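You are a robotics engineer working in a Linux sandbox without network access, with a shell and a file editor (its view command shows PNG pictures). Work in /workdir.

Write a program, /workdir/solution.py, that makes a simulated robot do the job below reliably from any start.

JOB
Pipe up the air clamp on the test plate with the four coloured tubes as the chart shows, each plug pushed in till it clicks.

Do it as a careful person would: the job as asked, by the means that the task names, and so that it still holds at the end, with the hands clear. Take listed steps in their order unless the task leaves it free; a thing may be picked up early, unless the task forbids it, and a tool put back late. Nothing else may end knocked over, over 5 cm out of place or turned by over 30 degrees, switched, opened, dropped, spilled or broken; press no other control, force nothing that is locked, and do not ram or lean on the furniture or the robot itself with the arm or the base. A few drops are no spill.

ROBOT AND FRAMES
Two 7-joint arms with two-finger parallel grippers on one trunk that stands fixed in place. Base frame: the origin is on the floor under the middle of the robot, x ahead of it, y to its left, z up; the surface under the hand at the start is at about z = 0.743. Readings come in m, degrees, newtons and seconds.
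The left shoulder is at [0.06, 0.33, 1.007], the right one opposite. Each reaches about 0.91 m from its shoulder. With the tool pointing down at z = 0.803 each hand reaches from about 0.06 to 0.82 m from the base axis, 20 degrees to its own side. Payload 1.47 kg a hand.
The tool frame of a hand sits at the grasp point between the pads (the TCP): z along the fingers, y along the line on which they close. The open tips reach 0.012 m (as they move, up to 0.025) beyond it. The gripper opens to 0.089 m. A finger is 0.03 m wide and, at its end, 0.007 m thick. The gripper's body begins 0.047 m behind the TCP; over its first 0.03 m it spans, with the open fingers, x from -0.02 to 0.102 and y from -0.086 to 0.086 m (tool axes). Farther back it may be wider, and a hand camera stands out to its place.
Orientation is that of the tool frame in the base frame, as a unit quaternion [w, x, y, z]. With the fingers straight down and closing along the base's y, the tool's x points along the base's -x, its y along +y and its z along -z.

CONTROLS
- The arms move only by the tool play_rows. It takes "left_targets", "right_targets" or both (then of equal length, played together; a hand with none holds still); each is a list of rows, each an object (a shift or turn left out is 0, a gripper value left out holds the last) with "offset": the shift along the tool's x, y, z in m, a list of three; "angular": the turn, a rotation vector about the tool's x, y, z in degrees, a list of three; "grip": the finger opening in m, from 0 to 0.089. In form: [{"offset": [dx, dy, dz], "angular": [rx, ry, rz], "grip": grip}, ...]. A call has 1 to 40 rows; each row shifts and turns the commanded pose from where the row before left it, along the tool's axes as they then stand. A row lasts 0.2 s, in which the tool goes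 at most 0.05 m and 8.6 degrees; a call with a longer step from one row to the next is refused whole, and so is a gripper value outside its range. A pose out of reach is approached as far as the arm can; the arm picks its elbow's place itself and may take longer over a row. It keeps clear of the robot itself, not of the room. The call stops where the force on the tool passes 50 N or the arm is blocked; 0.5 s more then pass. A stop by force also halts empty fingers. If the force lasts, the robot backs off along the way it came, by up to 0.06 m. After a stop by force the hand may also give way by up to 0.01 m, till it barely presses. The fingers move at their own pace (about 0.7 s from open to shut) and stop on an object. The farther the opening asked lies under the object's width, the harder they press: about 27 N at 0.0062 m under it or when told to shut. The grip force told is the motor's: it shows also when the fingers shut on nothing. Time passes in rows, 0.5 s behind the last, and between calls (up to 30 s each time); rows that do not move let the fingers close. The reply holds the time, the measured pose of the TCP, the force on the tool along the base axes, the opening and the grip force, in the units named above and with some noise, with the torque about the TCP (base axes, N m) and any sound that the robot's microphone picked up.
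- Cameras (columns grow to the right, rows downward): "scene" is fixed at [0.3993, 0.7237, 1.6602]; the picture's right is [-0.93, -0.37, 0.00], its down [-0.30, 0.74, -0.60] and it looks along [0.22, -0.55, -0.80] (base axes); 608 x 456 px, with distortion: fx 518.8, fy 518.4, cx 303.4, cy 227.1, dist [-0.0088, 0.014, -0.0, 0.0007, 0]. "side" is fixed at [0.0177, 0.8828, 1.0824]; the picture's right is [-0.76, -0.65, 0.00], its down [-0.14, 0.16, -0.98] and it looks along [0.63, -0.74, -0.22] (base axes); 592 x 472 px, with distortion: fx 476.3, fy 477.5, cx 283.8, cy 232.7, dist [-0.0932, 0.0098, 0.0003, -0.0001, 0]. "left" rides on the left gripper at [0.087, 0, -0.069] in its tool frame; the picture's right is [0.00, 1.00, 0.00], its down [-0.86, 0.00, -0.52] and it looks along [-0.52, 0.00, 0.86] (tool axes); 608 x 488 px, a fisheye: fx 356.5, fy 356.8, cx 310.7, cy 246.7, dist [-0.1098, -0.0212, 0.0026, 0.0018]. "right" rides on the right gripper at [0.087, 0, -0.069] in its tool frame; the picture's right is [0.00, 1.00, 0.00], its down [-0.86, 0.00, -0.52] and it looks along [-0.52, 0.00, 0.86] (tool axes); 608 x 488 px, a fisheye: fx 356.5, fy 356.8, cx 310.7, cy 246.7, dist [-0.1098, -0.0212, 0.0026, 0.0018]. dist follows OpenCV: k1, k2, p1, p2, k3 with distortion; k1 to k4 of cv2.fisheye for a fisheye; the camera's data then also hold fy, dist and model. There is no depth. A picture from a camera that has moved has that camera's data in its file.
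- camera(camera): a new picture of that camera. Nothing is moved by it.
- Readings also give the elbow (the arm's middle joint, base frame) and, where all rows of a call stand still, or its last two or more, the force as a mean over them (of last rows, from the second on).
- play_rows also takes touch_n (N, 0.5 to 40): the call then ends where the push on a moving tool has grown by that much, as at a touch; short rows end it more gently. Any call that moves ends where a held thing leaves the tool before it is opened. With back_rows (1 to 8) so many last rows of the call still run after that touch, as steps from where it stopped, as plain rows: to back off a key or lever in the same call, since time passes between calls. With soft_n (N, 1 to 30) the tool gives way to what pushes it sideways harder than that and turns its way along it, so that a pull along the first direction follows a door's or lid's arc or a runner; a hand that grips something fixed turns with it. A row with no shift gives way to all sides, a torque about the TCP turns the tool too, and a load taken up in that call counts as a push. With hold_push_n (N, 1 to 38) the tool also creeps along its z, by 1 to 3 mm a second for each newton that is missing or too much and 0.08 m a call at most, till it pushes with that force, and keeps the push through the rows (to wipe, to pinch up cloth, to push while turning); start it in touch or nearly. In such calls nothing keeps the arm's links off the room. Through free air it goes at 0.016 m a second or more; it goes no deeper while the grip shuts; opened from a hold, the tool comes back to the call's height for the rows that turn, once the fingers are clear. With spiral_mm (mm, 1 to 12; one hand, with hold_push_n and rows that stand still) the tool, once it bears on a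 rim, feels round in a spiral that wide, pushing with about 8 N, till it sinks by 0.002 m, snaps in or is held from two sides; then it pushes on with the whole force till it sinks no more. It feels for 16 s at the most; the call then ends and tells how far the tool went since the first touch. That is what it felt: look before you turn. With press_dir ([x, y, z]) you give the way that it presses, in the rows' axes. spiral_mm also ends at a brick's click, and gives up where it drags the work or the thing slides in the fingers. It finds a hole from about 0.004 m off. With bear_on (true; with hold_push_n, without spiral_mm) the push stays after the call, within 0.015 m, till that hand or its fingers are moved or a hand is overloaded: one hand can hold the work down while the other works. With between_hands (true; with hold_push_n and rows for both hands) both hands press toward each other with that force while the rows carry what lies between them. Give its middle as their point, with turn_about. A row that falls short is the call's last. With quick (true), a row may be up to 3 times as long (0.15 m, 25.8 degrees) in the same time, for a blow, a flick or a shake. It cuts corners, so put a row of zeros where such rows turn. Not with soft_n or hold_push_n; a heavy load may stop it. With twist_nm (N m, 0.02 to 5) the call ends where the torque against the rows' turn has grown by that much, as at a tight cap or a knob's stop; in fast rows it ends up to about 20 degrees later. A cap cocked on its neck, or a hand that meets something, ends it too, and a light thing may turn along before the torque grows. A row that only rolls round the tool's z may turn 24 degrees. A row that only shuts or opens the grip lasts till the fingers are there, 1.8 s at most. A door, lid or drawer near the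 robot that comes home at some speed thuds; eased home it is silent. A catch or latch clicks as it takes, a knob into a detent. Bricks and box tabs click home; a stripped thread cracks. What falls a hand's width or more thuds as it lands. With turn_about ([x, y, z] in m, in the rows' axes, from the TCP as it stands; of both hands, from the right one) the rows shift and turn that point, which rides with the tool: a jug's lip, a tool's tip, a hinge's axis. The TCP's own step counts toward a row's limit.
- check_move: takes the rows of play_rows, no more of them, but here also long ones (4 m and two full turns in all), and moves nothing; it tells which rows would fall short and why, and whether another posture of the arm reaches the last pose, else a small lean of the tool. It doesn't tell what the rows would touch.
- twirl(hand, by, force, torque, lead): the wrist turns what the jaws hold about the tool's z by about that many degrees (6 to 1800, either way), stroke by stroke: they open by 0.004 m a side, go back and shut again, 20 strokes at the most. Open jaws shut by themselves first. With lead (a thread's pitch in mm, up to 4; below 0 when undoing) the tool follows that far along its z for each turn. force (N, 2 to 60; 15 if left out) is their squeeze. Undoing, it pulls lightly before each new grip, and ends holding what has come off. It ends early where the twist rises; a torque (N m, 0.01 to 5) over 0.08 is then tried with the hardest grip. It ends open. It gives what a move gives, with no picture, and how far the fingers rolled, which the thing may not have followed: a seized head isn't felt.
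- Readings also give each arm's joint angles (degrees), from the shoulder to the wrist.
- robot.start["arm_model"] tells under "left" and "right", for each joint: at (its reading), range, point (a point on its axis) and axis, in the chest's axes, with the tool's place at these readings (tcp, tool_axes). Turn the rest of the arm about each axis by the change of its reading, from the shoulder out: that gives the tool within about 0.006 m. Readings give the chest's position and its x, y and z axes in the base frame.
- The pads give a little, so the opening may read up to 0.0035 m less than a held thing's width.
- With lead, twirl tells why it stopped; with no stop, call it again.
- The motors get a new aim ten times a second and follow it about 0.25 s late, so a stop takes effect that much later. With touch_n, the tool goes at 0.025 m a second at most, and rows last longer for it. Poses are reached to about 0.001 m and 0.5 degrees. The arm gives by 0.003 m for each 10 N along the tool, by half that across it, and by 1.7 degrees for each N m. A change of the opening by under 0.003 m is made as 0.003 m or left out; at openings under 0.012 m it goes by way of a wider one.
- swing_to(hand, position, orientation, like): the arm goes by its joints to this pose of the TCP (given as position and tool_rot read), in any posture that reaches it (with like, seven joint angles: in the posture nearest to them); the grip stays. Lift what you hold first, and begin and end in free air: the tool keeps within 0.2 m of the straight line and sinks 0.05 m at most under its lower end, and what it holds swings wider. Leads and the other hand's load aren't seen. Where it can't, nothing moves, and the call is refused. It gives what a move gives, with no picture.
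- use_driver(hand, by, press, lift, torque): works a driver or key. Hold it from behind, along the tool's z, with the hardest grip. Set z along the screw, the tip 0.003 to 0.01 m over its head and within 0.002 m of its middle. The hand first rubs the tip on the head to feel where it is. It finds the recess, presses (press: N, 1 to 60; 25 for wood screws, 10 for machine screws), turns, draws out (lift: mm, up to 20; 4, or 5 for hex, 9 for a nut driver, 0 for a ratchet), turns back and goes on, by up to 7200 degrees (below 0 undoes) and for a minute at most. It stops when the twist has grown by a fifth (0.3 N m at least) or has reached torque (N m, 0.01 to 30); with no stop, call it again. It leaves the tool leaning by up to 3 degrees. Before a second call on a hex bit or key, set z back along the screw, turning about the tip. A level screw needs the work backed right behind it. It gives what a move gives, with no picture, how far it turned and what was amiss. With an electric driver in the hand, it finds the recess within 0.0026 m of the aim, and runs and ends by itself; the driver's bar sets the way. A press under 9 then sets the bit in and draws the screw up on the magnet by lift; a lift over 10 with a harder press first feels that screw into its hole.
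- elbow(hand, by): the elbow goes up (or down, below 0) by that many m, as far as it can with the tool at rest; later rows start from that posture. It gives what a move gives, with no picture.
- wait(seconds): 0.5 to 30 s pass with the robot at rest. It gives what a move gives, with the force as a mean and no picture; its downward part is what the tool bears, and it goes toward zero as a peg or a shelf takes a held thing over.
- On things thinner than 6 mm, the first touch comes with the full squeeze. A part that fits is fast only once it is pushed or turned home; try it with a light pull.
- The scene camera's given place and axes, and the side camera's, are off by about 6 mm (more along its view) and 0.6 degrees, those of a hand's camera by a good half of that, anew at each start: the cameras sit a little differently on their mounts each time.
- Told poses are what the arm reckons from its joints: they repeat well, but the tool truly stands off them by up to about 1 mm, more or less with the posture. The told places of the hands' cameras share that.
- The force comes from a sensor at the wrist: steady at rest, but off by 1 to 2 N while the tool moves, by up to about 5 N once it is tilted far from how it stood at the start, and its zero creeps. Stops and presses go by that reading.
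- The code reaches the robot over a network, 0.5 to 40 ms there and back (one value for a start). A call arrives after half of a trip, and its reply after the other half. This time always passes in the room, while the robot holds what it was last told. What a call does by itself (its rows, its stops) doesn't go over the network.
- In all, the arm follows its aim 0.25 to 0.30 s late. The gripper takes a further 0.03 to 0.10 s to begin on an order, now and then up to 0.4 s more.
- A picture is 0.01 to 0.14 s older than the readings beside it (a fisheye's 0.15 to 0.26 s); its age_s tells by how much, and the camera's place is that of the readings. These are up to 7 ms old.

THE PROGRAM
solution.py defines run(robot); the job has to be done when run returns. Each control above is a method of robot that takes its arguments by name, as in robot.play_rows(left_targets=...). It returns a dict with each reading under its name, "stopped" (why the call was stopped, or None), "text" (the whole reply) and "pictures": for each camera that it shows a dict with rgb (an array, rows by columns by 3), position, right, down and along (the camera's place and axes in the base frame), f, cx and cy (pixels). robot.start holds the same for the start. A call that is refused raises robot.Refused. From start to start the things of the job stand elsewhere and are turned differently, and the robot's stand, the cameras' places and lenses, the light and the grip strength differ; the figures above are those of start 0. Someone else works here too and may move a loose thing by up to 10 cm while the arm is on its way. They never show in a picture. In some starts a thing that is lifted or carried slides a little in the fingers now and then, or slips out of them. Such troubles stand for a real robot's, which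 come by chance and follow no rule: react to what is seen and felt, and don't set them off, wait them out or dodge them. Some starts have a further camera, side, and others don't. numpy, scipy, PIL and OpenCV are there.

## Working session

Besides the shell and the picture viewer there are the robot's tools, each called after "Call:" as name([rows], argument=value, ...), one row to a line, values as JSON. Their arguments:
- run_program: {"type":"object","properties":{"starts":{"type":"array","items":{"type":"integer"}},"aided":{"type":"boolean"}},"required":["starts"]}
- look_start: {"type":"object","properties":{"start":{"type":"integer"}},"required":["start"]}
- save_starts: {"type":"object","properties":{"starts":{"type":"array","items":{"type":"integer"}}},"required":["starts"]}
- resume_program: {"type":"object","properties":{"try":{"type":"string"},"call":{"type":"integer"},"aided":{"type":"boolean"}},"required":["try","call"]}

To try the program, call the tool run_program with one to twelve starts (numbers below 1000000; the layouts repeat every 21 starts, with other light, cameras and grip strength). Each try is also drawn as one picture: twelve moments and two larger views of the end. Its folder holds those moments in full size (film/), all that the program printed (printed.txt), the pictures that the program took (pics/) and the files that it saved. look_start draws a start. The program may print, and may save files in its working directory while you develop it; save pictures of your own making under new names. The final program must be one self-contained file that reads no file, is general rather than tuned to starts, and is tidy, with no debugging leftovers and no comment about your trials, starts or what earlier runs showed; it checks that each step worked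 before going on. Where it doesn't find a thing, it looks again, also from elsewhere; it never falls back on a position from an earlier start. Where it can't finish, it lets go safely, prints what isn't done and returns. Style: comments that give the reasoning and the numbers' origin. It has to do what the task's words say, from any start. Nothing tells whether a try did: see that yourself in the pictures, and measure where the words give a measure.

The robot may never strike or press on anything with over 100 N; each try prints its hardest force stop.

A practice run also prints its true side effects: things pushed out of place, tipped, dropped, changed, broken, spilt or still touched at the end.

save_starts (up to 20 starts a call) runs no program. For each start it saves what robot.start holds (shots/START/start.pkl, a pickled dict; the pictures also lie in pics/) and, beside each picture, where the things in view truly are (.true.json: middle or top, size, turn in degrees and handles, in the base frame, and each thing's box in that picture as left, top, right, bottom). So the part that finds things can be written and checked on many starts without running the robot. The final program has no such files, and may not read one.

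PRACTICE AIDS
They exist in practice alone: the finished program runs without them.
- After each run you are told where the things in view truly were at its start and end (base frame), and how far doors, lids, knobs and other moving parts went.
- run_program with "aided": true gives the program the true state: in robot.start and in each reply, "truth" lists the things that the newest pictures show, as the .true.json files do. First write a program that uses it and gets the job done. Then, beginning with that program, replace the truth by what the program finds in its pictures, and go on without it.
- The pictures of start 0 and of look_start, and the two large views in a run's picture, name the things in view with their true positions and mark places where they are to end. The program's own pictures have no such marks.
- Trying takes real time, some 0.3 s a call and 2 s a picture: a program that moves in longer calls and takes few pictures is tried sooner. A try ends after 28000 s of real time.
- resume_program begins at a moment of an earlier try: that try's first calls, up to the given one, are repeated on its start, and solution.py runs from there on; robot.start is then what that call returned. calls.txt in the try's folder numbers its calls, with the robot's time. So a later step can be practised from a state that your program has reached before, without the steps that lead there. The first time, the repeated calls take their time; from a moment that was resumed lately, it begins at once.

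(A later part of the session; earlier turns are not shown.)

```bash
cd /workdir && wc -l src/*.py && cat dev/build.sh && cat src/p1_head.py src/p2*.py
```

```text
   59 src/p1_head.py
  141 src/p2_geom.py
  119 src/p3_ports.py
  225 src/p4_plugs.py
  173 src/p5_paths.py
  124 src/p6_rig.py
  109 src/p7_survey.py
  577 src/p8_job.py
 1527 total
#!/bin/bash
cd /workdir
if [ "$1" = final ]; then cat src/p*.py > solution.py; else cat src/p*.py dev/hook.py $1 > solution.py; fi
python3 -m py_compile solution.py && wc -l solution.py
"""Pipe up the air clamp: four tubes, eight push-in plugs."""
import contextlib
import itertools

import cv2
import numpy as np
from scipy.optimize import least_squares
from scipy.spatial.transform import Rotation

HANDS = ("left", "right")
SIDE = {"left": 1.0, "right": -1.0}
UP = np.array([0.0, 0.0, 1.0])

# ---------------------------------------------------------------- the work
# All sizes are in metres, measured in calibrated hand-camera pictures.  The plate's frame has its
# origin in port A; u points into the ports, v to the left along their row, and w up.
CHART = {"yellow": ("M", "G"), "blue": ("OUT", "P"), "red": ("A", "NOSE"), "green": ("B", "REAR")}
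PORT_V = {"M": 0.340, "G": 0.225, "OUT": 0.175, "P": 0.050, "A": 0.0, "B": -0.050,
          "REAR": -0.161, "NOSE": -0.319}
PORT_Z = 0.790          # first guess of the ports' height; the survey measures it
PLATE_W = -0.0440       # the plate's top
TABLE_W = -0.0500       # the bench under the 6 mm plate
PLATE = (-0.210, 0.090, -0.500, 0.500, TABLE_W, PLATE_W)      # boxes: from and to in u, v and w
RIM = (*PLATE[:4], -0.090, PLATE_W - 0.003)                   # what fingers must miss when they go lower
BENCH = (-0.310, 0.450, -0.650, 0.650, -0.090, TABLE_W)
FIXTURES = np.array([
    (0.000, 0.042, 0.319, 0.361, PLATE_W, 0.032),       # gauge block
    (0.004, 0.034, 0.306, 0.374, 0.032, 0.104),         # its dial
    (0.000, 0.060, 0.153, 0.247, PLATE_W, 0.032),       # regulator
    (0.006, 0.054, 0.177, 0.223, 0.032, 0.078),         # its knob
    (0.060, 0.125, 0.190, 0.210, PLATE_W, 0.012),       # its supply pipe
    (0.000, 0.040, -0.072, 0.072, PLATE_W, 0.032),      # valve
    (0.002, 0.038, -0.062, 0.062, 0.032, 0.062),        # its solenoid and silencers
    (0.000, 0.062, -0.338, -0.142, PLATE_W, 0.036),     # clamp cylinder
    (-0.002, 0.064, -0.384, -0.338, -0.034, 0.034),     # its rod and pad
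    (0.120, 0.400, -0.360, 0.360, TABLE_W, 0.080),      # wherever the leaning chart may stand
    (0.160, 0.400, -0.360, 0.360, 0.080, 0.225)])

# A plug's parts as rings: distance along its axis from its middle, and radius.
TUBE_R, PLUG_R, COLLAR_FACE, TIP = 0.003, 0.0065, 0.009, 0.021
STUB = ((-0.031, TUBE_R), (-0.020, TUBE_R))                           # the tube's end and the sleeve
SLEEVE = ((-0.020, 0.005), (-0.0185, 0.0062), (0.002, 0.0062))        # have the tube's colour,
COLLAR = ((0.002, 0.0056), (COLLAR_FACE, 0.0056))                     # collar and stem are brass
STEM = ((COLLAR_FACE, 0.0026), (0.0195, 0.0026), (TIP, 0.0015))
SPAN = {"yellow": 0.315, "blue": 0.323, "red": 0.465, "green": 0.315}  # plug to plug, lying straight

# ---------------------------------------------------------------- the hands
STIFF_ALONG, STIFF_ACROSS = 2400.0, 4000.0      # N/m at a port, along the push and across it (measured)
OPEN = 0.026            # jaws 6.5 mm wider than a plug on each side
FINGERTIP = 0.025       # how far the fingers reach past the TCP at that opening
GRIPPER = np.array([                                    # boxes in the tool's x, y and z, jaws at OPEN
    (-0.016, 0.016, 0.013, 0.020, 0.012, FINGERTIP), (-0.016, 0.016, -0.020, -0.013, 0.012, FINGERTIP),
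    (-0.016, 0.016, 0.013, 0.028, -0.020, 0.012), (-0.016, 0.016, -0.028, -0.013, -0.020, 0.012),
    (-0.019, 0.019, 0.013, 0.040, -0.030, -0.008), (-0.019, 0.019, -0.040, -0.013, -0.030, -0.008),
    (-0.019, 0.019, 0.020, 0.066, -0.060, -0.024), (-0.019, 0.019, -0.066, -0.020, -0.060, -0.024),
    (-0.024, 0.037, -0.052, 0.052, -0.155, -0.046),     # body
    (-0.058, -0.030, -0.018, 0.018, -0.127, -0.085),    # block on its front
    (0.037, 0.112, -0.020, 0.020, -0.125, -0.064),      # camera
    (-0.045, 0.045, -0.045, 0.045, -0.270, -0.155)])    # wrist


# ---------------------------------------------------------------- geometry
def unit(v):
    return v / np.linalg.norm(v, axis=-1, keepdims=True)


def wrap(degrees):
    return (degrees + 180.0) % 360.0 - 180.0


def heading(yaw, pitch=0.0):
    a, b = np.radians([yaw, pitch])
    return np.array([np.cos(a) * np.cos(b), np.sin(a) * np.cos(b), np.sin(b)])


def bearing(v):
    return np.degrees(np.arctan2(v[1], v[0]))


def pose(point, yaw, tilt=0.0, roll=0.0):
    """A hand's pose: TCP, then yaw (the way the tool's -x points, which is the way the camera looks
    and a held plug points), tilt (fingers forward) and roll, in degrees.  Yaw is not wrapped."""
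    return np.array([*point, yaw, tilt, roll], float)


def axes(at):
    """The tool's axes, as columns, for one pose or for an array of poses."""
    turn = Rotation.from_euler("ZYX", at[..., 3:] * [1.0, -1.0, 1.0], degrees=True)
    return turn.as_matrix() * [-1.0, 1.0, -1.0]


def moved(at, by):
    return pose(at[:3] + by, *at[3:])


def skin(box, step=0.008):
    """Points on the faces of a box."""
    ticks = [np.linspace(a, b, int((b - a) / step) + 2) for a, b in np.reshape(box, (3, 2))]
    points = np.stack(np.meshgrid(*ticks), -1).reshape(-1, 3)
    return points[((points == box[0::2]) | (points == box[1::2])).any(1)]


def box_distance(points, boxes):
    """How far each point is from the nearest box; below 0 inside one."""
    boxes = np.reshape(boxes, (-1, 6))
    out = np.maximum(boxes[:, 0::2] - points[..., None, :], points[..., None, :] - boxes[:, 1::2])
    return (np.linalg.norm(np.maximum(out, 0.0), axis=-1) + np.minimum(out.max(-1), 0.0)).min(-1)


GRIPPER_SKIN = [skin(box) for box in GRIPPER]


class Plate:
    """Where the test plate lies, by port A and the heading into the ports, and what stands up from it."""

    def __init__(self, origin, yaw):
        self.origin, self.yaw = np.array(origin, float), float(yaw)
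        self.axes = np.array([heading(yaw), heading(yaw + 90.0), UP])
        self.obstacles = FIXTURES

    def set_plugs(self, ports):
        """The plugs in these ports are in the hands' way too, and so are the first 50 mm of their tubes,
        which sag just enough for the knuckles to pass over them."""
        boxes = np.array([(-0.030, 0.0, -PLUG_R, PLUG_R, -PLUG_R, PLUG_R), (-0.080, -0.030, -TUBE_R, TUBE_R, -0.012, 0.0)])
        self.obstacles = np.vstack([FIXTURES, *[boxes + PORT_V[name] * np.array([0, 0, 1, 1, 0, 0]) for name in ports]])

    def to_base(self, uvw):
        return self.origin + np.asarray(uvw, float) @ self.axes

    def to_plate(self, xyz):
        return (np.asarray(xyz, float) - self.origin) @ self.axes.T

    def port(self, name):
        return self.to_base([0.0, PORT_V[name], 0.0])

    def floor(self, xyz):
        """The height of what lies under a point: the plate or the bench."""
        u, v, _ = np.moveaxis(self.to_plate(xyz), -1, 0)
        on_plate = (u > PLATE[0]) & (u < PLATE[1]) & (np.abs(v) < PLATE[3])
        return self.origin[2] + np.where(on_plate, PLATE_W, TABLE_W)

    def clearance(self, at, boxes, opening=OPEN):
        """How near the hand comes to the boxes at this pose."""
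        fingers = np.vstack(GRIPPER_SKIN[:8])
        fingers[:, 1] += np.sign(fingers[:, 1]) * (opening - OPEN) / 2.0
        return box_distance(self.to_plate(at[:3] + np.vstack([fingers, *GRIPPER_SKIN[8:]]) @ axes(at).T), boxes).min()


def camera_seat(picture, at):
    """The place and axes of a hand's camera in the tool frame, as a picture's data give them."""
    told = Rotation.from_matrix(np.array([picture["right"], picture["down"], picture["along"]]).T)
    return (picture["position"] - at[:3]) @ axes(at), axes(at).T @ told.as_matrix()


class View:
    """One picture of a hand's fisheye, with the hand's pose at that moment."""

    def __init__(self, hand, picture, at, opening, seat, mount):
        self.hand, self.at, self.opening, self.rgb = hand, at, opening, picture["rgb"]
        self.focal = np.array([picture["f"], picture["fy"]])
        self.centre = np.array([picture["cx"], picture["cy"]])
        self.dist = np.array(picture["dist"], float)
        # The camera is placed from the hand's reading and its seat on the hand, so that what it
        # shows agrees with where the fingers go.
        self.told_place, self.told_axes = at[:3] + axes(at) @ seat[0], axes(at) @ seat[1]
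        self.set_mount(mount)

    def set_mount(self, mount):
        """Allow for how the camera really sits: off its seat by a shift and a turn in its own axes."""
        self.place = self.told_place + self.told_axes @ mount[:3]
        self.axes = self.told_axes @ Rotation.from_rotvec(mount[3:]).as_matrix()

    def project(self, points):
        q = (np.asarray(points) - self.place) @ self.axes
        r = np.hypot(q[..., 0], q[..., 1]) + 1e-12
        angle = np.minimum(np.arctan2(r, q[..., 2]), 1.3)   # the lens model folds back farther out
        bent = angle * (1.0 + angle ** 2 * np.polyval(self.dist[::-1], angle ** 2))
        return q[..., :2] * (bent / r)[..., None] * self.focal + self.centre

    def rays(self, pixels):
        xy = (np.asarray(pixels, float) - self.centre) / self.focal
        bent = np.linalg.norm(xy, axis=-1) + 1e-12
        angle = bent.copy()
        for _ in range(8):
            angle = np.minimum(bent / (1.0 + angle ** 2 * np.polyval(self.dist[::-1], angle ** 2)), 1.3)
        q = np.concatenate([xy * (np.sin(angle) / bent)[..., None], np.cos(angle)[..., None]], -1)
        return q @ self.axes.T

    def on_plane(self, pixels, point, normal):
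        d = self.rays(pixels)
        return self.place + d * (((point - self.place) @ normal) / (d @ normal))[..., None]

    def flatten(self, image, corner, across, down, shape):
        """The picture as it would look painted on a plane: one pixel per step across and down."""
        coarse = 8      # the lens bends so slowly that every eighth point is enough to compute
        rows, cols = [(np.arange(n // coarse + 3) - 0.5) * coarse - 0.5 for n in shape]
        grid = self.project(corner + rows[:, None, None] * down + cols[:, None] * across)
        grid = cv2.resize(grid.astype(np.float32), None, fx=coarse, fy=coarse)
        grid = grid[coarse:coarse + shape[0], coarse:coarse + shape[1]]
        return cv2.remap(image, grid, None, cv2.INTER_LINEAR)
```

```bash
cd /workdir && cat src/p3*.py src/p4*.py
```

```text
# ---------------------------------------------------------------- finding the ports
def brassiness(view):
    """Yellow against blue, as a ratio, so that shade and exposure drop out."""
    rgb = view.rgb.astype(np.float32)
    return np.log((rgb[..., 0] + rgb[..., 1] + 16.0) / (2.0 * rgb[..., 2] + 16.0))


def ring_match(view, middle, yaw, half_width, half_height, step):
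    """How well a port's brass ring (a hexagon of 16.4 mm round one of 10 mm) matches at each point
    of an upright patch.  Gives the scores and a function from their indices to points."""
    k = int(0.011 / step)
    y, z = np.abs(np.mgrid[-k:k + 1, -k:k + 1][::-1]) * step
    size = np.maximum(z, 0.5 * z + 0.866 * y)
    pixel = np.linalg.norm(middle - view.place) / view.focal[0]
    ring = cv2.GaussianBlur(((size > 0.005) & (size < 0.0082)).astype(np.float32), (0, 0),
                            np.clip(pixel, 0.0005, 0.0012) / step)
    across, down = heading(yaw - 90.0) * step, -UP * step
    cols, rows = int(half_width / step), int(half_height / step)
    patch = view.flatten(brassiness(view), middle - (cols + k) * across - (rows + k) * down,
                         across, down, (2 * (rows + k) + 1, 2 * (cols + k) + 1))
    score = cv2.matchTemplate(patch, ring, cv2.TM_CCOEFF_NORMED)
    # Brass stands out from steel or paint by about 1 in this measure: ignore fainter patterns.
    contrast = cv2.matchTemplate(patch, ring, cv2.TM_CCOEFF) / (ring.var() * ring.size)
    score[contrast < 0.2] = 0.0
    return score, lambda i, j: middle + np.multiply.outer(j - cols, across) + np.multiply.outer(i - rows, down)


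def peak(score):
    """The highest score and its row and column, to a fraction; the score is 0 if it lies on the border."""
    i, j = np.unravel_index(score.argmax(), score.shape)
    if not (0 < i < score.shape[0] - 1 and 0 < j < score.shape[1] - 1):
        return 0.0, i, j
    di, dj = [0.5 * (a - c) / (a - 2.0 * b + c) for a, b, c in (score[i - 1:i + 2, j], score[i, j - 1:j + 2])]
    return score[i, j], i + di, j + dj


def see_port(view, point, yaw, within):
    """The pixel of the empty port that lies within some distance of the point, or None."""
    score, place = ring_match(view, point, yaw, within, within, 0.00025)
    best, i, j = peak(score)
    return view.project(place(i, j)) if best > 0.82 else None


def see_fingertip(view, side):
    """Find a black fingertip on the plane of its face that is turned to the camera.  Gives the score,
    the corner between its pad's face and its end, and that corner's pixel."""
    step, x, y, z = 0.00025, *axes(view.at).T
    corner = view.at[:3] + 0.015 * x + side * view.opening / 2.0 * y + 0.0235 * z
    along, out = np.mgrid[-28:29, -14:43] * step
    finger = ((out > 0.002) & (out < 0.007) & (along < 0.0)) | ((out > 0.0) & (out < 0.004) & (along < -0.0025))
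    pattern = cv2.GaussianBlur(1.0 - finger.astype(np.float32), (0, 0), 1.5)
    across, down, slack = side * y * step, z * step, 72        # it may be 18 mm off on this slanting plane
    patch = view.flatten(np.log(view.rgb.astype(np.float32).sum(2) + 60.0), corner - (14 + slack) * across
                         - (28 + slack) * down, across, down, (57 + 2 * slack, 57 + 2 * slack))
    best, i, j = peak(cv2.matchTemplate(patch, pattern, cv2.TM_CCOEFF_NORMED))
    return best, corner, view.project(corner + (j - slack) * across + (i - slack) * down)


def find_plate(views):
    """Look for brass rings on upright planes across the bench, then for the ports' spacing in them."""
    spots = []
    for view, x in itertools.product(views, np.arange(0.52, 0.90, 0.03)):
        score, place = ring_match(view, np.array([x, view.place[1], PORT_Z]), 0.0, 0.35, 0.022, 0.001)
        i, j = np.nonzero((score > 0.7) & (score == cv2.dilate(score, np.ones((15, 15), np.uint8))))
        points = view.on_plane(view.project(place(i, j)), UP * PORT_Z, UP)
        spots += zip(score[i, j], points)
    rings, weights = [], []
    for score, point in sorted(spots, key=lambda spot: -spot[0]):
        if len(rings) < 30 and all(np.linalg.norm(point - other) > 0.015 for other in rings):
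            rings.append(point)
            weights.append(score)
    best, plate = 3.6, None     # five of the eight ports at least
    for a, b in itertools.permutations(rings, 2):
        yaw = wrap(bearing(a - b) - 90.0)
        for va, vb in itertools.combinations(PORT_V.values(), 2):
            if abs(yaw) < 35.0 and va - vb > 0.1 and abs(np.linalg.norm(a - b) - (va - vb)) < 0.012:
                guess = Plate((a + b - heading(yaw + 90.0) * (va + vb)) / 2.0, yaw)
                gaps = np.linalg.norm([rings - guess.port(name) for name in PORT_V], axis=2)
                fit = (np.array(weights) * np.maximum(1.0 - (gaps / 0.02) ** 2, 0.0)).max(1).sum()
                if fit > best:
                    best, plate = fit, guess
    return plate


def adjust(views, plate, mounts, within):
    """Fit the plate's pose and both cameras' mounts to all sightings of ports in the views, and to the
    clearest sighting of each fingertip, which ties a camera to its hand just where the plugs are held."""
    ports, fingertips = [], []
    for view in views:
        pixels = {name: see_port(view, plate.port(name), plate.yaw, within) for name in PORT_V}
        names = [name for name in PORT_V if pixels[name] is not None]
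        if names:
            ports.append((view, names, np.array([pixels[name] for name in names])))
    for hand, side in itertools.product(HANDS, (1.0, -1.0)):
        score, corner, pixel, view = max(((*see_fingertip(view, side), view) for view in views if view.hand == hand),
                                         key=lambda sighting: sighting[0])
        if score > 0.85:
            fingertips.append((view, corner, pixel))

    def unpack(x):
        fitted = dict(zip(HANDS, x[4:].reshape(2, 6)))
        for view in views:
            view.set_mount(fitted[view.hand])
        return Plate(x[:3], np.degrees(x[3])), fitted

    def misfit(x):
        # Each error is divided by its likely size: half a pixel for a port, less for a fingertip, which
        # no error of the arm enters; for a mount some 3 mm (more along the view) and 0.35 degrees.
        fitted = unpack(x)[0]
        errors = [(view.project([fitted.port(name) for name in names]) - pixels).ravel() / 0.5 for view, names, pixels in ports]
        errors += [(view.project(corner) - pixel) / 0.15 for view, corner, pixel in fingertips]
        return np.concatenate(errors + [x[4:] / np.tile([0.003, 0.003, 0.005, 0.006, 0.006, 0.006], 2)])

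    start = np.r_[plate.origin, np.radians(plate.yaw), mounts["left"], mounts["right"]]
    fit = least_squares(misfit, start, x_scale=1e-3, loss="soft_l1", f_scale=2.0)
    counts = {hand: sum(len(names) for view, names, _ in ports if view.hand == hand) for hand in HANDS}
    return (*unpack(fit.x), counts)


# ---------------------------------------------------------------- finding tubes and plugs
BRASS = 0.55            # brass glints and mirrors, so it reads only this much in the yellow map


def sample(image, pixels):
    """The image's values at an array of pixels; 0 outside it."""
    flat = np.reshape(pixels, (-1, pixels.shape[-2], 2)).astype(np.float32)
    values = [cv2.remap(image, flat[k:k + 30000], None, cv2.INTER_LINEAR) for k in range(0, len(flat), 30000)]
    return np.concatenate(values).reshape(pixels.shape[:-1] + image.shape[2:])


def colour_cast(views, plate):
    """The colour in which a camera shows the plate's grey mat."""
    mat = plate.to_base(skin(np.array([-0.19, -0.02, -0.48, 0.48, PLATE_W, PLATE_W]), 0.01))
    rgb = np.vstack([sample(view.rgb, view.project(mat)) for view in views]).astype(float)
    rgb = rgb[(rgb.min(1) > 50) & (rgb.max(1) < 250)]
    return np.median(rgb / rgb.mean(1, keepdims=True), 0)


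def read_colours(view, plate, cast):
    """Give the view a map from 0 to 1 for each tube's colour, and maps of what hides the bench."""
    r, g, b = np.moveaxis(view.rgb.astype(np.float32) / cast.astype(np.float32), -1, 0)
    total = r + g + b + 12.0        # damps the grain in the dark
    x, y = (r - g) / total, (r + g - 2.0 * b) / total
    # In (x, y) red lies at (.50, .54), yellow and brass at (.11, .67), green at (-.31, .16) and blue
    # at (-.14, -.67); the bench's wood at (.10, .27) and the plate's green strip at (-.07, 0).
    off_yellow = np.maximum(x - 0.165 * y, 0.0) + np.maximum(-x - 0.05, 0.0)
    maps = {"red": (x - 0.25 * np.abs(y) - 0.06) / 0.24, "green": (0.25 * np.minimum(y, 0.0) - x - 0.07) / 0.17,
            "blue": (-y - 0.10) / 0.45, "yellow": (y - 1.5 * off_yellow - 0.22) / 0.34}
    gain = np.interp(view.rgb.max(2), (220, 245), (1.0, 2.0)).astype(np.float32)   # glare halves a colour's depth
    view.colour = {name: np.clip(values * gain, 0.0, 1.0) for name, values in maps.items()}

    def not_behind(bodies):
        mask = np.ones(r.shape, np.float32)
        for points in bodies:
            points = points[unit(points - view.place) @ view.axes[:, 2] > 0.3]
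            if len(points) > 2:
                cv2.fillConvexPoly(mask, cv2.convexHull(view.project(points).round().astype(np.int32)), 0.0)
        return mask

    in_lens = (cv2.blur(view.rgb.max(2), (5, 5)) > 8).astype(np.float32)
    view.past_hand = in_lens * not_behind(view.at[:3] + part @ axes(view.at).T for part in GRIPPER_SKIN[:9])
    view.open = view.past_hand * not_behind(plate.to_base(skin(box, 0.02)) for box in FIXTURES[:9])


class Hold:
    """A place to take a tube by: a plug's middle and the way it points, or a spot on the tube."""

    def __init__(self, colour, point, yaw, pitch=0.0, is_plug=True, quality=0.0):
        self.colour, self.point, self.yaw, self.pitch = colour, np.array(point, float), yaw, pitch
        self.is_plug, self.quality = is_plug, quality
        self.axis = heading(yaw, pitch)

    def __repr__(self):
        return f"{self.colour} {'plug' if self.is_plug else 'tube'} at {self.point.round(3)}"


def outline_distance(view, pixels, point, axis, part):
    """How many pixels each of the pixels lies outside the outline of a part of a plug."""
    side = unit(np.cross(axis, view.place - point))
    angles = np.arange(12)[:, None] * np.pi / 6.0
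    rim = np.cos(angles) * side + np.sin(angles) * np.cross(axis, side)
    corners = view.project(point + np.vstack([along * axis + radius * rim for along, radius in part]))
    hull = corners[cv2.convexHull(corners.astype(np.float32), returnPoints=False)[:, 0]]
    edges = np.roll(hull, -1, 0) - hull
    normals = unit(edges[:, ::-1] * [1.0, -1.0] + 1e-9)
    return (pixels @ normals.T - (hull * normals).sum(1)).max(1)


def fit_plug(views, guess, prior, mask="open"):
    """Move a model of the plug until its outline matches the colours in the views.  prior gives further
    misfits of (point, yaw, pitch).  The result's quality is the share of the sleeve that is explained."""
    def regions(plug, margin):
        found = []
        for view in views:
            ends = view.project(plug.point + np.outer([STUB[0][0], 0.0, TIP], plug.axis))
            scale = view.focal[0] / np.linalg.norm(plug.point - view.place)     # pixels a metre
            low, high = ends.min(0) - 0.016 * scale, ends.max(0) + 0.016 * scale
            stride = max(1, int(scale * 0.0009))
            pixels = np.mgrid[int(low[0]):int(high[0]):stride, int(low[1]):int(high[1]):stride].reshape(2, -1).T
            near = outline_distance(view, pixels, plug.point, plug.axis, ((STUB[0][0], PLUG_R), (TIP, PLUG_R)))
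            back = unit(ends[0] - ends[1])
            pixels = pixels[(near < margin * scale) & ((pixels - ends[0]) @ back < -0.002 * scale)]
            if len(pixels):
                pixels = pixels[sample(getattr(view, mask), pixels) > 0.5]
            if len(pixels) > 20:
                seen = [sample(view.colour[name], pixels) for name in (plug.colour, "yellow")]
                found.append((view, pixels, seen, scale))
        return found

    def drawn(view, pixels, x, soft):
        axis = heading(x[3], x[4])
        stub, sleeve, collar, stem = [1.0 / (1.0 + np.exp(np.clip(
            outline_distance(view, pixels, x[:3], axis, part) / soft, -30, 30))) for part in (STUB, SLEEVE, COLLAR, STEM)]
        colour, brass = np.maximum(stub, sleeve), np.maximum(collar, stem)
        if (view.place - x[:3]) @ axis < 0.0:     # seen from behind, the sleeve hides the collar
            return colour, np.maximum(brass - colour, 0.0)
        return np.maximum(colour - brass, 0.0), brass

    def misfits(x, found, blur):
        errors = []
        for view, pixels, (own, yellow), scale in found:
            colour, brass = drawn(view, pixels, x, 0.5 + blur * scale)
            error = [own - colour - BRASS * brass] if guess.colour == "yellow" else [own - colour, yellow - BRASS * brass]
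            errors.append(np.concatenate(error) * 25.0 / np.sqrt(len(pixels)))
        return np.concatenate(errors + [prior(x[:3], x[3], x[4])])

    plug, x = guess, np.r_[guess.point, guess.yaw, guess.pitch]
    for margin, blur in ((0.007, 0.0008), (0.003, 0.0)):
        found = regions(plug, margin)
        if len(found) < len(views):
            return Hold(guess.colour, guess.point, guess.yaw, guess.pitch)
        steps = np.array([0.001, 0.001, 0.001, 2.0, 2.0])
        x = x + steps * least_squares(lambda d: misfits(x + steps * d, found, blur), np.zeros(5),
                                      ftol=1e-3, max_nfev=15).x
        plug = Hold(guess.colour, x[:3], x[3], x[4])
    overlaps = []
    for view, pixels, (own, _), scale in found:
        colour, brass = drawn(view, pixels, x, 0.5)
        colour = colour + BRASS * brass * (guess.colour == "yellow")
        overlaps.append(np.minimum(own, colour).sum() / (np.maximum(own, colour).sum() + 1e-6))
    plug.quality = min(overlaps)
    return plug


# Where (along, across, in mm from its middle) a lying plug shows its own colour or not, and how much
# each group of points counts: sleeve, tube, beside the sleeve, beside the tube, ahead of the tip.
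PLUG_PATTERN = [([(s, t) for s in (-16, -11, -6, -1) for t in (-4, 4)], 1.0),
                ([(s, 0) for s in (-28, -35, -42)], 0.4),
                ([(s, t) for s in (-17, -10, -3) for t in (-11, 11)], -0.5),
                ([(s, t) for s in (-33, -40) for t in (-8, 8)], -0.5),
                ([(s, t) for s in (30, 36) for t in (-4, 0, 4)], -1.5)]
BRASS_PATTERN = [([(6, -3), (6, 3), (12, 0), (17, 0)], 0.4)]
TUBE_PATTERN = [([(s, 0) for s in range(-20, 21, 5)], 1.0),
                ([(s, t) for s in (-20, -10, 0, 10, 20) for t in (-7, 7)], -1.0)]


class Map:
    """A view's colours painted on the plane in which lying tubes have their middle."""
    STEP = 0.0015
    CORNER = np.array([-0.42, -0.60, PLATE_W + 0.005])
    SHAPE = (360, 800)      # short of the chart's coloured lines and of the bench's brown ends

    def __init__(self, view, plate):
        self.view, self.plate = view, plate
        self.colour = {name: view.flatten(values * view.open, plate.to_base(self.CORNER), plate.axes[1] * self.STEP,
                                          plate.axes[0] * self.STEP, self.SHAPE) for name, values in view.colour.items()}

    def points(self, cells):
        return self.plate.to_base(self.CORNER + np.c_[cells * self.STEP, np.zeros(len(cells))])

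    def match(self, name, cells, pattern):
        """The pattern's score at each cell, for each of 48 headings."""
        turns = np.exp(1j * np.radians(np.arange(48) * 7.5))
        score = 0.0
        for points, weight in pattern:
            z = (cells @ [1, 1j])[:, None, None] + turns[:, None] * (np.array(points) @ [1, 1j]) * 0.001 / self.STEP
            score = score + weight * sample(self.colour[name], np.stack([z.imag, z.real], -1)).mean(-1)
        return score

    def cells(self, chosen, near, within):
        cells = np.argwhere(chosen)
        if near is not None:
            cells = cells[np.linalg.norm((self.points(cells) - near)[:, :2], axis=1) < within]
        return cells

    def best(self, name, cells, score, least, apart, is_plug):
        """The best matches that lie at least some way apart."""
        holds, points, peaks = [], self.points(cells), score.max(1)
        while peaks.max() > least:
            k = peaks.argmax()
            holds.append(Hold(name, points[k], self.plate.yaw + 7.5 * score[k].argmax(), 0.0, is_plug, peaks[k]))
            peaks[np.linalg.norm(points - points[k], axis=1) < apart] = -np.inf
        return holds

    def plugs(self, name, near=None, within=0.0):
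        thick = (cv2.blur(self.colour[name], (6, 6)) > 0.72).astype(np.uint8)     # a tube alone is too thin
        cells = self.cells(cv2.dilate(thick, np.ones((9, 9), np.uint8)), near, within)
        cells = cells[cells.sum(1) % 2 == 0]
        if not len(cells):
            return []
        score = self.match(name, cells, PLUG_PATTERN) + self.match("yellow", cells, BRASS_PATTERN)
        # A plug scores 1.1 to 1.5, a bare tube end under 1; for yellow the brass points add 0.2 to both.
        return self.best(name, cells, score, 1.22 if name == "yellow" else 1.04, 0.04, True)[:3]

    def spots(self, name, near=None, within=0.0):
        """Places where the tube runs straight enough to be taken."""
        cells = self.cells(cv2.blur(self.colour[name], (3, 3)) > 0.55, near, within)
        if not len(cells):
            return []
        spots = self.best(name, cells, self.match(name, cells, TUBE_PATTERN), 0.5, 0.015, False)
        for spot in spots:
            height = self.plate.floor(spot.point) + TUBE_R
            spot.point = self.view.on_plane(self.view.project(spot.point), UP * height, UP)
        return spots


def lying_plug(view, guess, plate):
    """A plug as one view shows it, if it lies on the plate or the bench."""
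    height = plate.floor(guess.point) + PLUG_R
    start = Hold(guess.colour, view.on_plane(view.project(guess.point), UP * height, UP), guess.yaw)
    return fit_plug([view], start, lambda point, yaw, pitch: [(point[2] - height) / 0.0003, pitch / 1.0])


def held_plug(view, colour, in_hand):
    """The plug between the fingers.  One view cannot tell how far away it is: that is taken from the grasp."""
    gripped = view.at[:3] + axes(view.at) @ in_hand
    ray = unit(gripped - view.place)
    return fit_plug([view], Hold(colour, gripped, view.at[3]), lambda point, yaw, pitch: [
        (point - gripped) @ ray / 0.0005, wrap(yaw - view.at[3]) / 0.5, pitch / 20.0], "past_hand")


def crossing(views, pixels):
    """The point that lies nearest to the rays through one pixel of each view."""
    across = [np.eye(3) - np.outer(d, d) for d in (view.rays(pixel) for view, pixel in zip(views, pixels))]
    return np.linalg.solve(sum(across), sum(a @ view.place for a, view in zip(across, views)))


def plug_from(views, guesses, plate):
    """A plug as two views show it.  It may be off the bench: on a tube, or past the bench's edge."""
    point = crossing(views, [view.project(guess.point) for view, guess in zip(views, guesses)])
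    start = Hold(guesses[-1].colour, point, guesses[-1].yaw)
    return fit_plug(views, start, lambda point, yaw, pitch: [pitch / 30.0])
```

```bash
cd /workdir && cat src/p5*.py src/p6*.py src/p7*.py
```

```text
# ---------------------------------------------------------------- planning the hands' paths
TILT = 5.0              # with the fingers leaning forward this much, the hand's front clears the gauge
IN_HAND = np.array([-0.010, 0.0, 0.0213])   # a held plug's middle: its collar just ahead of the fingers
STAND_OFF = 0.030       # from the tip to the port, where both show between the fingers
HOVER = 0.045           # over a hold, for the last look at it
TRAVEL_Z = 0.96         # fingertips 35 mm over the tallest part, the gauge
REACH = 0.638           # upper arm and forearm are 0.649 long together
WRIST_SLACK = 20.0      # how far a swing of the elbow carries the yaw past the last joint's stops


def shoulder(hand):
    return np.array([0.06, 0.33 * SIDE[hand], 1.007])


def stretch(hand, path):
    """From the shoulder to the wrist, which lies 0.247 behind the TCP and 0.076 beside the tool's axis."""
    z = axes(path)[..., 2]
    arm = path[..., :3] - 0.247 * z - shoulder(hand)
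    along = (arm * z).sum(-1)
    return np.hypot(along, np.sqrt((arm * arm).sum(-1) - along ** 2) - 0.076)


def twist(hand, path):
    """The yaw counted from the arm's own bearing.  The last joint allows 5 to 355 degrees."""
    return path[..., 3] - bearing((path[..., :3] - shoulder(hand)).T)


def windings(hand, path):
    """The path with those whole turns added to its yaw that the wrist can follow."""
    paths = [path + [0.0, 0.0, 0.0, 360.0 * k, 0.0, 0.0] for k in range(-2, 3)]
    return [path for path in paths if np.abs(twist(hand, path) - 180.0).max() <= 180.0 + WRIST_SLACK]


def strain(hand, path):
    """0 for an easy path, about 1 near the arm's limits, and infinite past them."""
    far, turned = stretch(hand, path).max(), np.abs(twist(hand, path) - 180.0).max() - 180.0
    if far > REACH or turned > WRIST_SLACK:
        return np.inf
    return max(far - 0.61, 0.0) / 0.03 + max(turned + 5.0, 0.0) / 25.0


def eased(hand, at, margin=20.0):
    """A pose that need not be exact, drawn in and turned until it is easy for the arm."""
    at = at.copy()
    while stretch(hand, at) > 0.615 and np.linalg.norm((at[:3] - shoulder(hand))[:2]) > 0.25:
        at[:2] += 0.005 * unit((shoulder(hand) - at[:3])[:2])
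    turned = twist(hand, at)
    at[3] += np.clip(turned, margin, 360.0 - margin) - turned
    return at


def holding(point, yaw, tilt=TILT, in_hand=IN_HAND):
    """The hand's pose that has a held plug's middle at the point."""
    at = pose(point, yaw, tilt)
    return moved(at, -axes(at) @ in_hand)


def grasp_pose(hold):
    """Jaws across the plug or the tube.  A tube is taken upright, with the tips 3 mm below its middle.
    At a plug that droops over the bench's edge the fingers lean less, or their heels would stop them."""
    if hold.is_plug:
        return holding(hold.point, hold.yaw, hold.pitch + np.clip(TILT + hold.pitch / 2.0, 2.0, TILT))
    return pose(hold.point + UP * (FINGERTIP - TUBE_R), hold.yaw)


def clear_above(plate, at, opening):
    """Whether the hand can come straight down to this pose with 4 mm to spare."""
    return all(plate.clearance(moved(at, UP * up), plate.obstacles, opening) > 0.004 for up in (0.0, 0.03, 0.06, 0.10, 0.14))


def fits(plate, at):
    """Whether the open hand can go down to this grasp, with no finger on the plate's rim while the
    thing lies lower, on the bench."""
    return plate.to_plate(at[:3])[0] < 0.03 and plate.clearance(at, RIM) > 0.0015 and clear_above(plate, at, OPEN)


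def rake_path(plate, hold, side, to):
    """For what lies too near the fixtures or the rim to be gripped: the shut fingers come down behind
    it, side on and if need be leaning away, and draw it out to u = to.  None where they do not fit."""
    slant = abs(np.tan(np.radians(hold.yaw - plate.yaw - 90.0)))
    # The fingers are 14 mm by 30 mm; 6 mm are left between them and the thing.
    behind = hold.point + (0.013 + (PLUG_R if hold.is_plug else TUBE_R) + 0.015 * slant) * plate.axes[0]
    for lean in (0.0, 25.0):
        down = pose([*behind[:2], plate.origin[2] + PLATE_W + 0.003], plate.yaw + 90.0 * side, 0.0, -lean * side)
        down = moved(down, -FINGERTIP * axes(down)[:, 2])
        if clear_above(plate, down, 0.0):
            return np.array([down, moved(down, (to - plate.to_plate(behind)[0]) * plate.axes[0])])
    return None


def before_port(plate, port, gap):
    """Where a plug's middle is when its tip is a gap before the port."""
    return plate.port(port) - (gap + TIP) * plate.axes[0]


def tail_end(plate, colour, port, angle):
    """The free plug of a tube that is plugged in at one end and trails towards the robot, at an angle
    to the left.  The more it curves, the nearer its end stays."""
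    reach = (SPAN[colour] - 0.012) * (1.0 - 0.1 * np.radians(angle) ** 2)
    point = before_port(plate, port, -0.012) + reach * heading(plate.yaw + 180.0 - angle)
    point[2] = plate.floor(point) + PLUG_R
    return Hold(colour, point, plate.yaw + 180.0 - 1.2 * angle)


def tail_angles(colour):
    """Angles at which a trailing tube's free plug rests on the bare bench between the plate's rim and
    the bench's edge, where no other tube lies, and the shortfall in that."""
    plate = Plate(np.zeros(3), 0.0)
    best = min(range(90), key=lambda angle: abs(tail_end(plate, colour, "A", angle).point[0] + 0.273))
    options = [(best, 0.0)] + [(best / 2.0, 0.3)] * (SPAN[colour] < 0.35)
    return [(side * angle, cost) for angle, cost in options for side in (1.0, -1.0)]


def first_path(plate, hand, grasp, end, colour, port, angle, among_loops):
    """Lift the tube by one plug until it hangs free, turn it, lay its tail down at the angle and come to
    the end pose.  Gives the path, and a cost for how far the arm falls short of laying the tail so."""
    # The tail lands just past the rim: beyond the other tubes, and so far from the bench's edge that
    # the tube stays on the bench if it slips out of the fingers.
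    _, v, w = plate.to_plate(tail_end(plate, colour, port, angle).point)
    landing = plate.to_base([PLATE[0] - 0.025, v, w])
    # From a level plug the tube hangs down to 0.055 less than its span and 0.145 behind the hand.
    height, yaw = plate.origin[2] + PLATE_W + SPAN[colour] - 0.02, end[3] - angle
    for _ in range(2):      # the wrist may not turn that far
        wanted = holding([*(landing + 0.13 * heading(yaw))[:2], height], yaw, 20.0)
        top = eased(hand, wanted, -8.0)
        yaw = top[3]
    # While it turns, the tube's middle stays over the plate: clear of the fixtures and of the edge.
    # Its end has to pass over any loops, which stand up to 0.05 high.
    turning, high = [], moved(top, UP * 0.05 * among_loops)
    for t in np.linspace(0.0, 1.0, int(abs(top[3] - grasp[3]) / 25.0) + 3)[:-1]:
        at = grasp + t * (top - grasp)
        u = -0.14 + 0.06 * np.cos(np.radians(at[3] - plate.yaw))
        at[:3] += (u - plate.to_plate(at[:3])[0]) * plate.axes[0]
        turning.append(eased(hand, pose([*at[:2], high[2]], at[3], TILT), -8.0))
    turning.append(eased(hand, high, -8.0))
    # The tail's end stays where it lands if the hand comes down on a circle about it.
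    laying = []
    for t in np.linspace(0.0, 1.0, 7)[1:-1]:
        at = top + t * (end - top)
        at[3] = end[3] - (1.0 - t ** 3) * angle
        radius = (1.0 - t) * np.linalg.norm(top[:3] - landing) + t * np.linalg.norm(end[:3] - landing)
        at[:3] = landing + radius * unit(at[:3] - landing)
        at[:3] -= max(plate.to_plate(at[:3] - end[:3] + plate.origin)[0] + 0.04 * (1.0 - t), 0.0) * plate.axes[0]
        laying.append(pose(at[:3], eased(hand, at, -8.0)[3], at[4]))
    short = np.linalg.norm(top[:3] - wanted[:3])
    cost = short / 0.03 + ((end[3] - angle - yaw) / 50.0) ** 2 if short < 0.07 else np.inf
    return np.array([grasp, moved(grasp, UP * 0.04), *turning, top, *laying, end]), cost


def second_path(plate, plug, first, second):
    """Bend a tube that is plugged in at one end into a U: the free plug goes round the first one on a
    shrinking radius, so the tube never pulls at it.  The path begins with the grasp."""
    pivot = before_port(plate, first, 0.009)      # where the tube leaves the first plug
    side = np.sign(PORT_V[second] - PORT_V[first])

    def polar(point, axis):
        arm = point + SLEEVE[0][0] * axis - pivot
        return np.array([np.linalg.norm(arm[:2]), wrap(plate.yaw + 180.0 - bearing(arm)), arm[2]])

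    a, b = polar(plug.point, plug.axis), polar(before_port(plate, second, STAND_OFF), plate.axes[0])
    likely = plate.yaw + 180.0 - 1.5 * a[1]
    yaws = likely + wrap(plug.yaw - likely), plate.yaw + 180.0 - 180.0 * side
    path = [pose(grasp_pose(plug)[:3], yaws[0], grasp_pose(plug)[4])]
    for t in np.linspace(0.0, 1.0, 11):
        yaw = yaws[0] + t * (yaws[1] - yaws[0])
        slack = 0.012 * (1.0 - t)
        radius = a[0] + (b[0] - a[0]) * (1.0 - (1.0 - t) ** 1.3) - slack
        point = pivot + radius * heading(plate.yaw + 180.0 - a[1] - t * (b[1] - a[1]))
        point += UP * 0.035 * (1.0 - t ** 4)      # over the loops that are there already
        path.append(holding(point - SLEEVE[0][0] * heading(yaw), yaw))


# ---------------------------------------------------------------- moving the arms
class Trouble(Exception):
    """A step did not work; the message says how."""


def rows_along(path, step, turn):
    """Rows for play_rows that lead through a list of poses, with no row longer than step or turn."""
    poses = [path[0]]
    for a, b in zip(path, path[1:]):
        n = int(max(np.linalg.norm(b[:3] - a[:3]) / step, np.linalg.norm(b[3:] - a[3:]) / turn)) + 1
        poses += [a + (b - a) * (k + 1) / n for k in range(n)]
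    return [{"offset": ((b[:3] - a[:3]) @ axes(a)).tolist(),
             "angular": Rotation.from_matrix(axes(a).T @ axes(b)).as_rotvec(degrees=True).tolist()}
            for a, b in zip(poses, poses[1:])]


class Rig:
    """The two arms, with their latest readings."""

    def __init__(self, robot):
        self.robot, self.now = robot, dict(robot.start)
        self.seats, self.mounts = {}, {hand: np.zeros(6) for hand in HANDS}
        self.sounds = []

    def call(self, tool, **arguments):
        try:
            reply = getattr(self.robot, tool)(**arguments)
        except self.robot.Refused as refusal:
            raise Trouble(f"{tool} was refused: {refusal}") from refusal
        self.now.update(reply)
        self.sounds += [line for line in reply["text"].splitlines() if line.startswith("heard")]
        return reply

    def heard(self, sound, forget=True):
        """Whether the microphone has picked up this sound since it was last forgotten."""
        found = any(sound in line for line in self.sounds)
        if forget:
            self.sounds = [line.replace(sound, "") for line in self.sounds]
        return found

    def width(self, hand):
        return self.now[hand + "_width"]

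    def force(self, hand):
        return np.array(self.now[hand + "_wrist_force"])

    def at(self, hand):
        """The hand's pose.  Its last joint stops where the yaw equals the arm's own bearing, so the
        yaw is counted from there: 0 to 360 degrees more than that bearing."""
        point, (w, x, y, z) = np.array(self.now[hand + "_position"]), self.now[hand + "_tool_rot"]
        turn = Rotation.from_matrix(Rotation.from_quat([x, y, z, w]).as_matrix() * [-1.0, 1.0, -1.0])
        yaw, pitch, roll = turn.as_euler("ZYX", degrees=True)
        near = bearing(point - shoulder(hand)) + 180.0 + SIDE[hand] * self.now[hand + "_joint angles"][6]
        return pose(point, near + wrap(yaw - near), -pitch, roll)

    def wound(self, hand, to):
        """The pose, wound the way that is nearest to how the wrist stands."""
        now = self.at(hand)[3]
        return min(windings(hand, to[None]), key=lambda path: abs(path[0, 3] - now))[0]

    def play(self, paths, step=0.045, turn=8.0, grip=None, rest=0, **options):
        """Move one or both hands through lists of poses.  Gives the last reply."""
        rows = {hand: rows_along([self.at(hand), *path], step, turn) for hand, path in paths.items()}
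        count = max(map(len, rows.values())) + rest
        for hand in rows:
            rows[hand] += [{}] * (count - len(rows[hand]))
            if grip is not None:
                rows[hand][0]["grip"] = grip
        for k in range(0, count, 40):
            reply = self.call("play_rows", **{hand + "_targets": rows[hand][k:k + 40] for hand in rows}, **options)
            if reply["stopped"]:
                break
        return reply

    def go(self, paths, **options):
        """Move through free air, and make sure that the hands got there."""
        for _ in range(2):
            reply = self.play(paths, **options)
            if reply["stopped"]:
                raise Trouble("a move was stopped: " + reply["stopped"])
            errors = np.abs([self.at(hand) - path[-1] for hand, path in paths.items()])
            if errors[:, :3].max() < 0.006 and errors[:, 3:].max() < 2.5:
                return
            paths = {hand: path[-1:] for hand, path in paths.items()}
        raise Trouble("a pose was out of reach")

    def settle(self, hand, to):
        """The joints stick by a millimetre or two: step again until the reading agrees."""
        for _ in range(3):
            if np.linalg.norm(self.at(hand)[:3] - to[:3]) < 0.0005:
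                break
            self.go({hand: [to]}, step=0.012)

    def nudge(self, hand, by):
        """Shift the arm's aim, which under a load lies ahead of the hand, and rest for a steady force."""
        count = int(np.linalg.norm(by) / 0.0015) + 1
        rows = [{"offset": (by @ axes(self.at(hand)) / count).tolist()}] * count
        return self.call("play_rows", **{hand + "_targets": rows + [{}] * 3})

    def grip(self, hand, width):
        self.call("play_rows", **{hand + "_targets": [{"grip": width}]})

    def unwind(self, hand):
        """Reaching out from near the shoulder can leave the upper arm or the forearm turned half round,
        near their joints' stops.  Swing them back, well above the bench, with the hand where it is."""
        joints = self.now[hand + "_joint angles"]
        if abs(joints[2]) < 70.0 and abs(joints[4]) < 100.0 and joints[5] > 0.0:
            return
        if self.at(hand)[2] < TRAVEL_Z + 0.05:
            self.play({hand: [moved(self.at(hand), UP * (TRAVEL_Z + 0.08 - self.at(hand)[2]))]})
        at = self.at(hand)
        turned = twist(hand, at) if joints[5] > 0.0 else twist(hand, at) % 360.0
        like = [-SIDE[hand] * bearing(at[:3] - shoulder(hand)), 10.0, 0.0, joints[3], 0.0, abs(joints[5]),
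                float(np.clip(SIDE[hand] * (turned - 180.0), -170.0, 170.0))]
        with contextlib.suppress(Trouble):      # the rows may well do without it
            self.call("swing_to", hand=hand, position=at[:3].tolist(), orientation=self.now[hand + "_tool_rot"], like=like)

    def look(self, hand):
        """A picture; the hand has to have been still for 0.3 s, as a fisheye's picture is that old."""
        picture = self.call("camera", camera=hand)["pictures"][hand]
        seat = self.seats.setdefault(hand, camera_seat(picture, self.at(hand)))
        return View(hand, picture, self.at(hand), self.width(hand), seat, self.mounts[hand])


# ---------------------------------------------------------------- looking the work over
def survey(rig):
    """Find the plate, then look at its ports from several sides to calibrate both cameras."""
    def look(place, yaw, tilt, roll=0.0):
        rig.go({hand: [eased(hand, rig.wound(hand, pose(place(s), yaw(s), tilt, roll * s)), 5.0)]
                for hand, s in SIDE.items()}, grip=OPEN, rest=2)
        return [rig.look(hand) for hand in HANDS]

    views = []
    for x, y, z in ((0.51, 0.17, 0.97), (0.56, 0.25, 0.97), (0.46, 0.14, 0.97), (0.60, 0.14, 1.04)):
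        views += look(lambda s: [x, s * y, z], lambda s: 0.0, 15.0)
        plate = find_plate(views)
        if plate:
            break
    else:
        raise Trouble("the test plate's ports were not found")
    for k, (u, v, w, yaw, tilt, roll) in enumerate((
            (-0.19, 0.15, 0.15, 0.0, -15.0, 0.0),       # this one shows the fingertips before the plain mat
            (-0.13, 0.15, 0.09, 0.0, 20.0, 0.0), (-0.09, 0.15, 0.16, 45.0, 10.0, 0.0),
            (-0.12, 0.22, 0.12, 15.0, 12.0, 22.0), (-0.10, 0.26, 0.10, 10.0, 15.0, 0.0),
            (-0.09, 0.13, 0.13, 20.0, 10.0, -10.0))):
        views += look(lambda s: plate.to_base([u, s * v, w]), lambda s: plate.yaw + s * yaw, tilt, roll)
        if k >= 3:
            for within in (0.016, 0.005):
                plate, rig.mounts, counts = adjust(views, plate, rig.mounts, within)
            if min(counts.values()) >= 12:      # twice as many numbers as a mount has unknowns, twice over
                break
    if min(counts.values()) < 6:
        raise Trouble("the ports were seen too seldom to calibrate the cameras")
    return plate, {hand: colour_cast([view for view in views if view.hand == hand], plate) for hand in HANDS}


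def colour_at(views, name, points, mask="open", witnesses=1):
    """How surely a tube of this colour is at each point: every view that sees the point has to show it,
    and there have to be so many of them."""
    pixels = [view.project(points) for view in views]
    sees = np.array([sample(getattr(view, mask), px) > 0.5 for view, px in zip(views, pixels)])
    values = np.array([sample(view.colour[name], px) for view, px in zip(views, pixels)])
    return np.where(sees, values, 1.0).min(0) * (sees.sum(0) >= witnesses)


def crowding(views, hold, raised):
    """How much of other tubes lies where the fingers have to go: 0 for none, and about 4 for one right
    under a finger.  Loose tubes lie flat; the raised ones, which are plugged in, are looked for up to the
    ports' height, and between the fingers too.  It takes two views to tell a tube's height, and to tell
    a loop of the tube itself from the part to be taken."""
    frame = np.array([hold.axis, heading(hold.yaw + 90.0), UP])
    middle, counts = hold.point - hold.axis * (0.010 if hold.is_plug else 0.0), []
    for name in CHART:
        boxes = [(0.0115, 0.022, -0.002, 0.002, 1 + (name == hold.colour))]
        if name in raised and name != hold.colour:
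            boxes.append((0.0, 0.026, 0.014, 0.040, 2))
        for near, far, low, high, witnesses in boxes:
            grid = np.mgrid[-0.018:0.019:0.002, near:far:0.002, low:high:0.003].reshape(3, -1).T
            points = middle + np.vstack([grid, grid * [1.0, -1.0, 1.0]]) @ frame
            counts.append((colour_at(views, name, points, witnesses=witnesses) > 0.5).sum())
    return max(max(counts) - 5, 0) / 25.0       # a tube's width is 3 points; up to 5 are grain


class Overview:
    """The tubes as views from above show them: for each colour its free plugs, spots along it, and
    whether something lies across it or hides a part of it."""

    def __init__(self, views, plate, plugged):
        self.views, maps = views, [Map(view, plate) for view in views]
        self.plugs, self.spots, self.covered = {}, {}, {}
        for name, ports in CHART.items():
            taken = [before_port(plate, port, -0.012) for port in ports if port in plugged]
            if len(taken) == 2:
                continue
            found, self.spots[name] = [], []
            for flat in maps:
                view = flat.view
                self.spots[name] += [spot for spot in flat.spots(name) if self.nearest(spot.point)[0] is view
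                                     and box_distance(plate.to_plate(spot.point), BENCH) < 0.02]
                for guess in flat.plugs(name):
                    ray = unit(guess.point - view.place)
                    if -ray[2] > 0.6 and all(np.linalg.norm(np.cross(point - view.place, ray)) > 0.025 for point in taken):
                        plug = lying_plug(view, guess, plate)
                        if plug.quality > 0.68:     # a bare piece of tube gives about 0.55
                            found.append((plug.quality * guess.quality * -ray[2], plug))
            self.plugs[name] = []
            for _, plug in sorted(found, key=lambda entry: -entry[0]):
                if len(self.plugs[name]) + len(taken) < 2 and all(
                        np.linalg.norm(plug.point - other.point) > 0.05 for other in self.plugs[name]):
                    self.plugs[name].append(plug)
            self.covered[name] = self.crossed(name, maps)

    def ends(self, name):
        """The two holds on a tube that lie farthest apart."""
        return max(itertools.combinations(self.spots[name] + self.plugs[name], 2), default=(),
                   key=lambda pair: np.linalg.norm(pair[0].point - pair[1].point))

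    def nearest(self, point):
        """The view that looks most steeply on the point, in a list of one."""
        return [max(self.views, key=lambda view: sample(view.open, view.project(point[None]))[0]
                    - unit(point - view.place)[2])]

    def crossed(self, name, maps):
        """A tube that runs under another one shows as two or more long pieces."""
        if not self.spots[name]:
            return True
        middle = np.median([spot.point for spot in self.spots[name]], 0)
        flat = next(flat for flat in maps if flat.view is self.nearest(middle)[0])
        on_bench = flat.colour[name][int((BENCH[0] - Map.CORNER[0]) / Map.STEP):]
        stats = cv2.connectedComponentsWithStats((on_bench > 0.4).astype(np.uint8))[2][1:]
        return (np.hypot(stats[:, 2], stats[:, 3]) * Map.STEP > 0.04).sum() > 1
```

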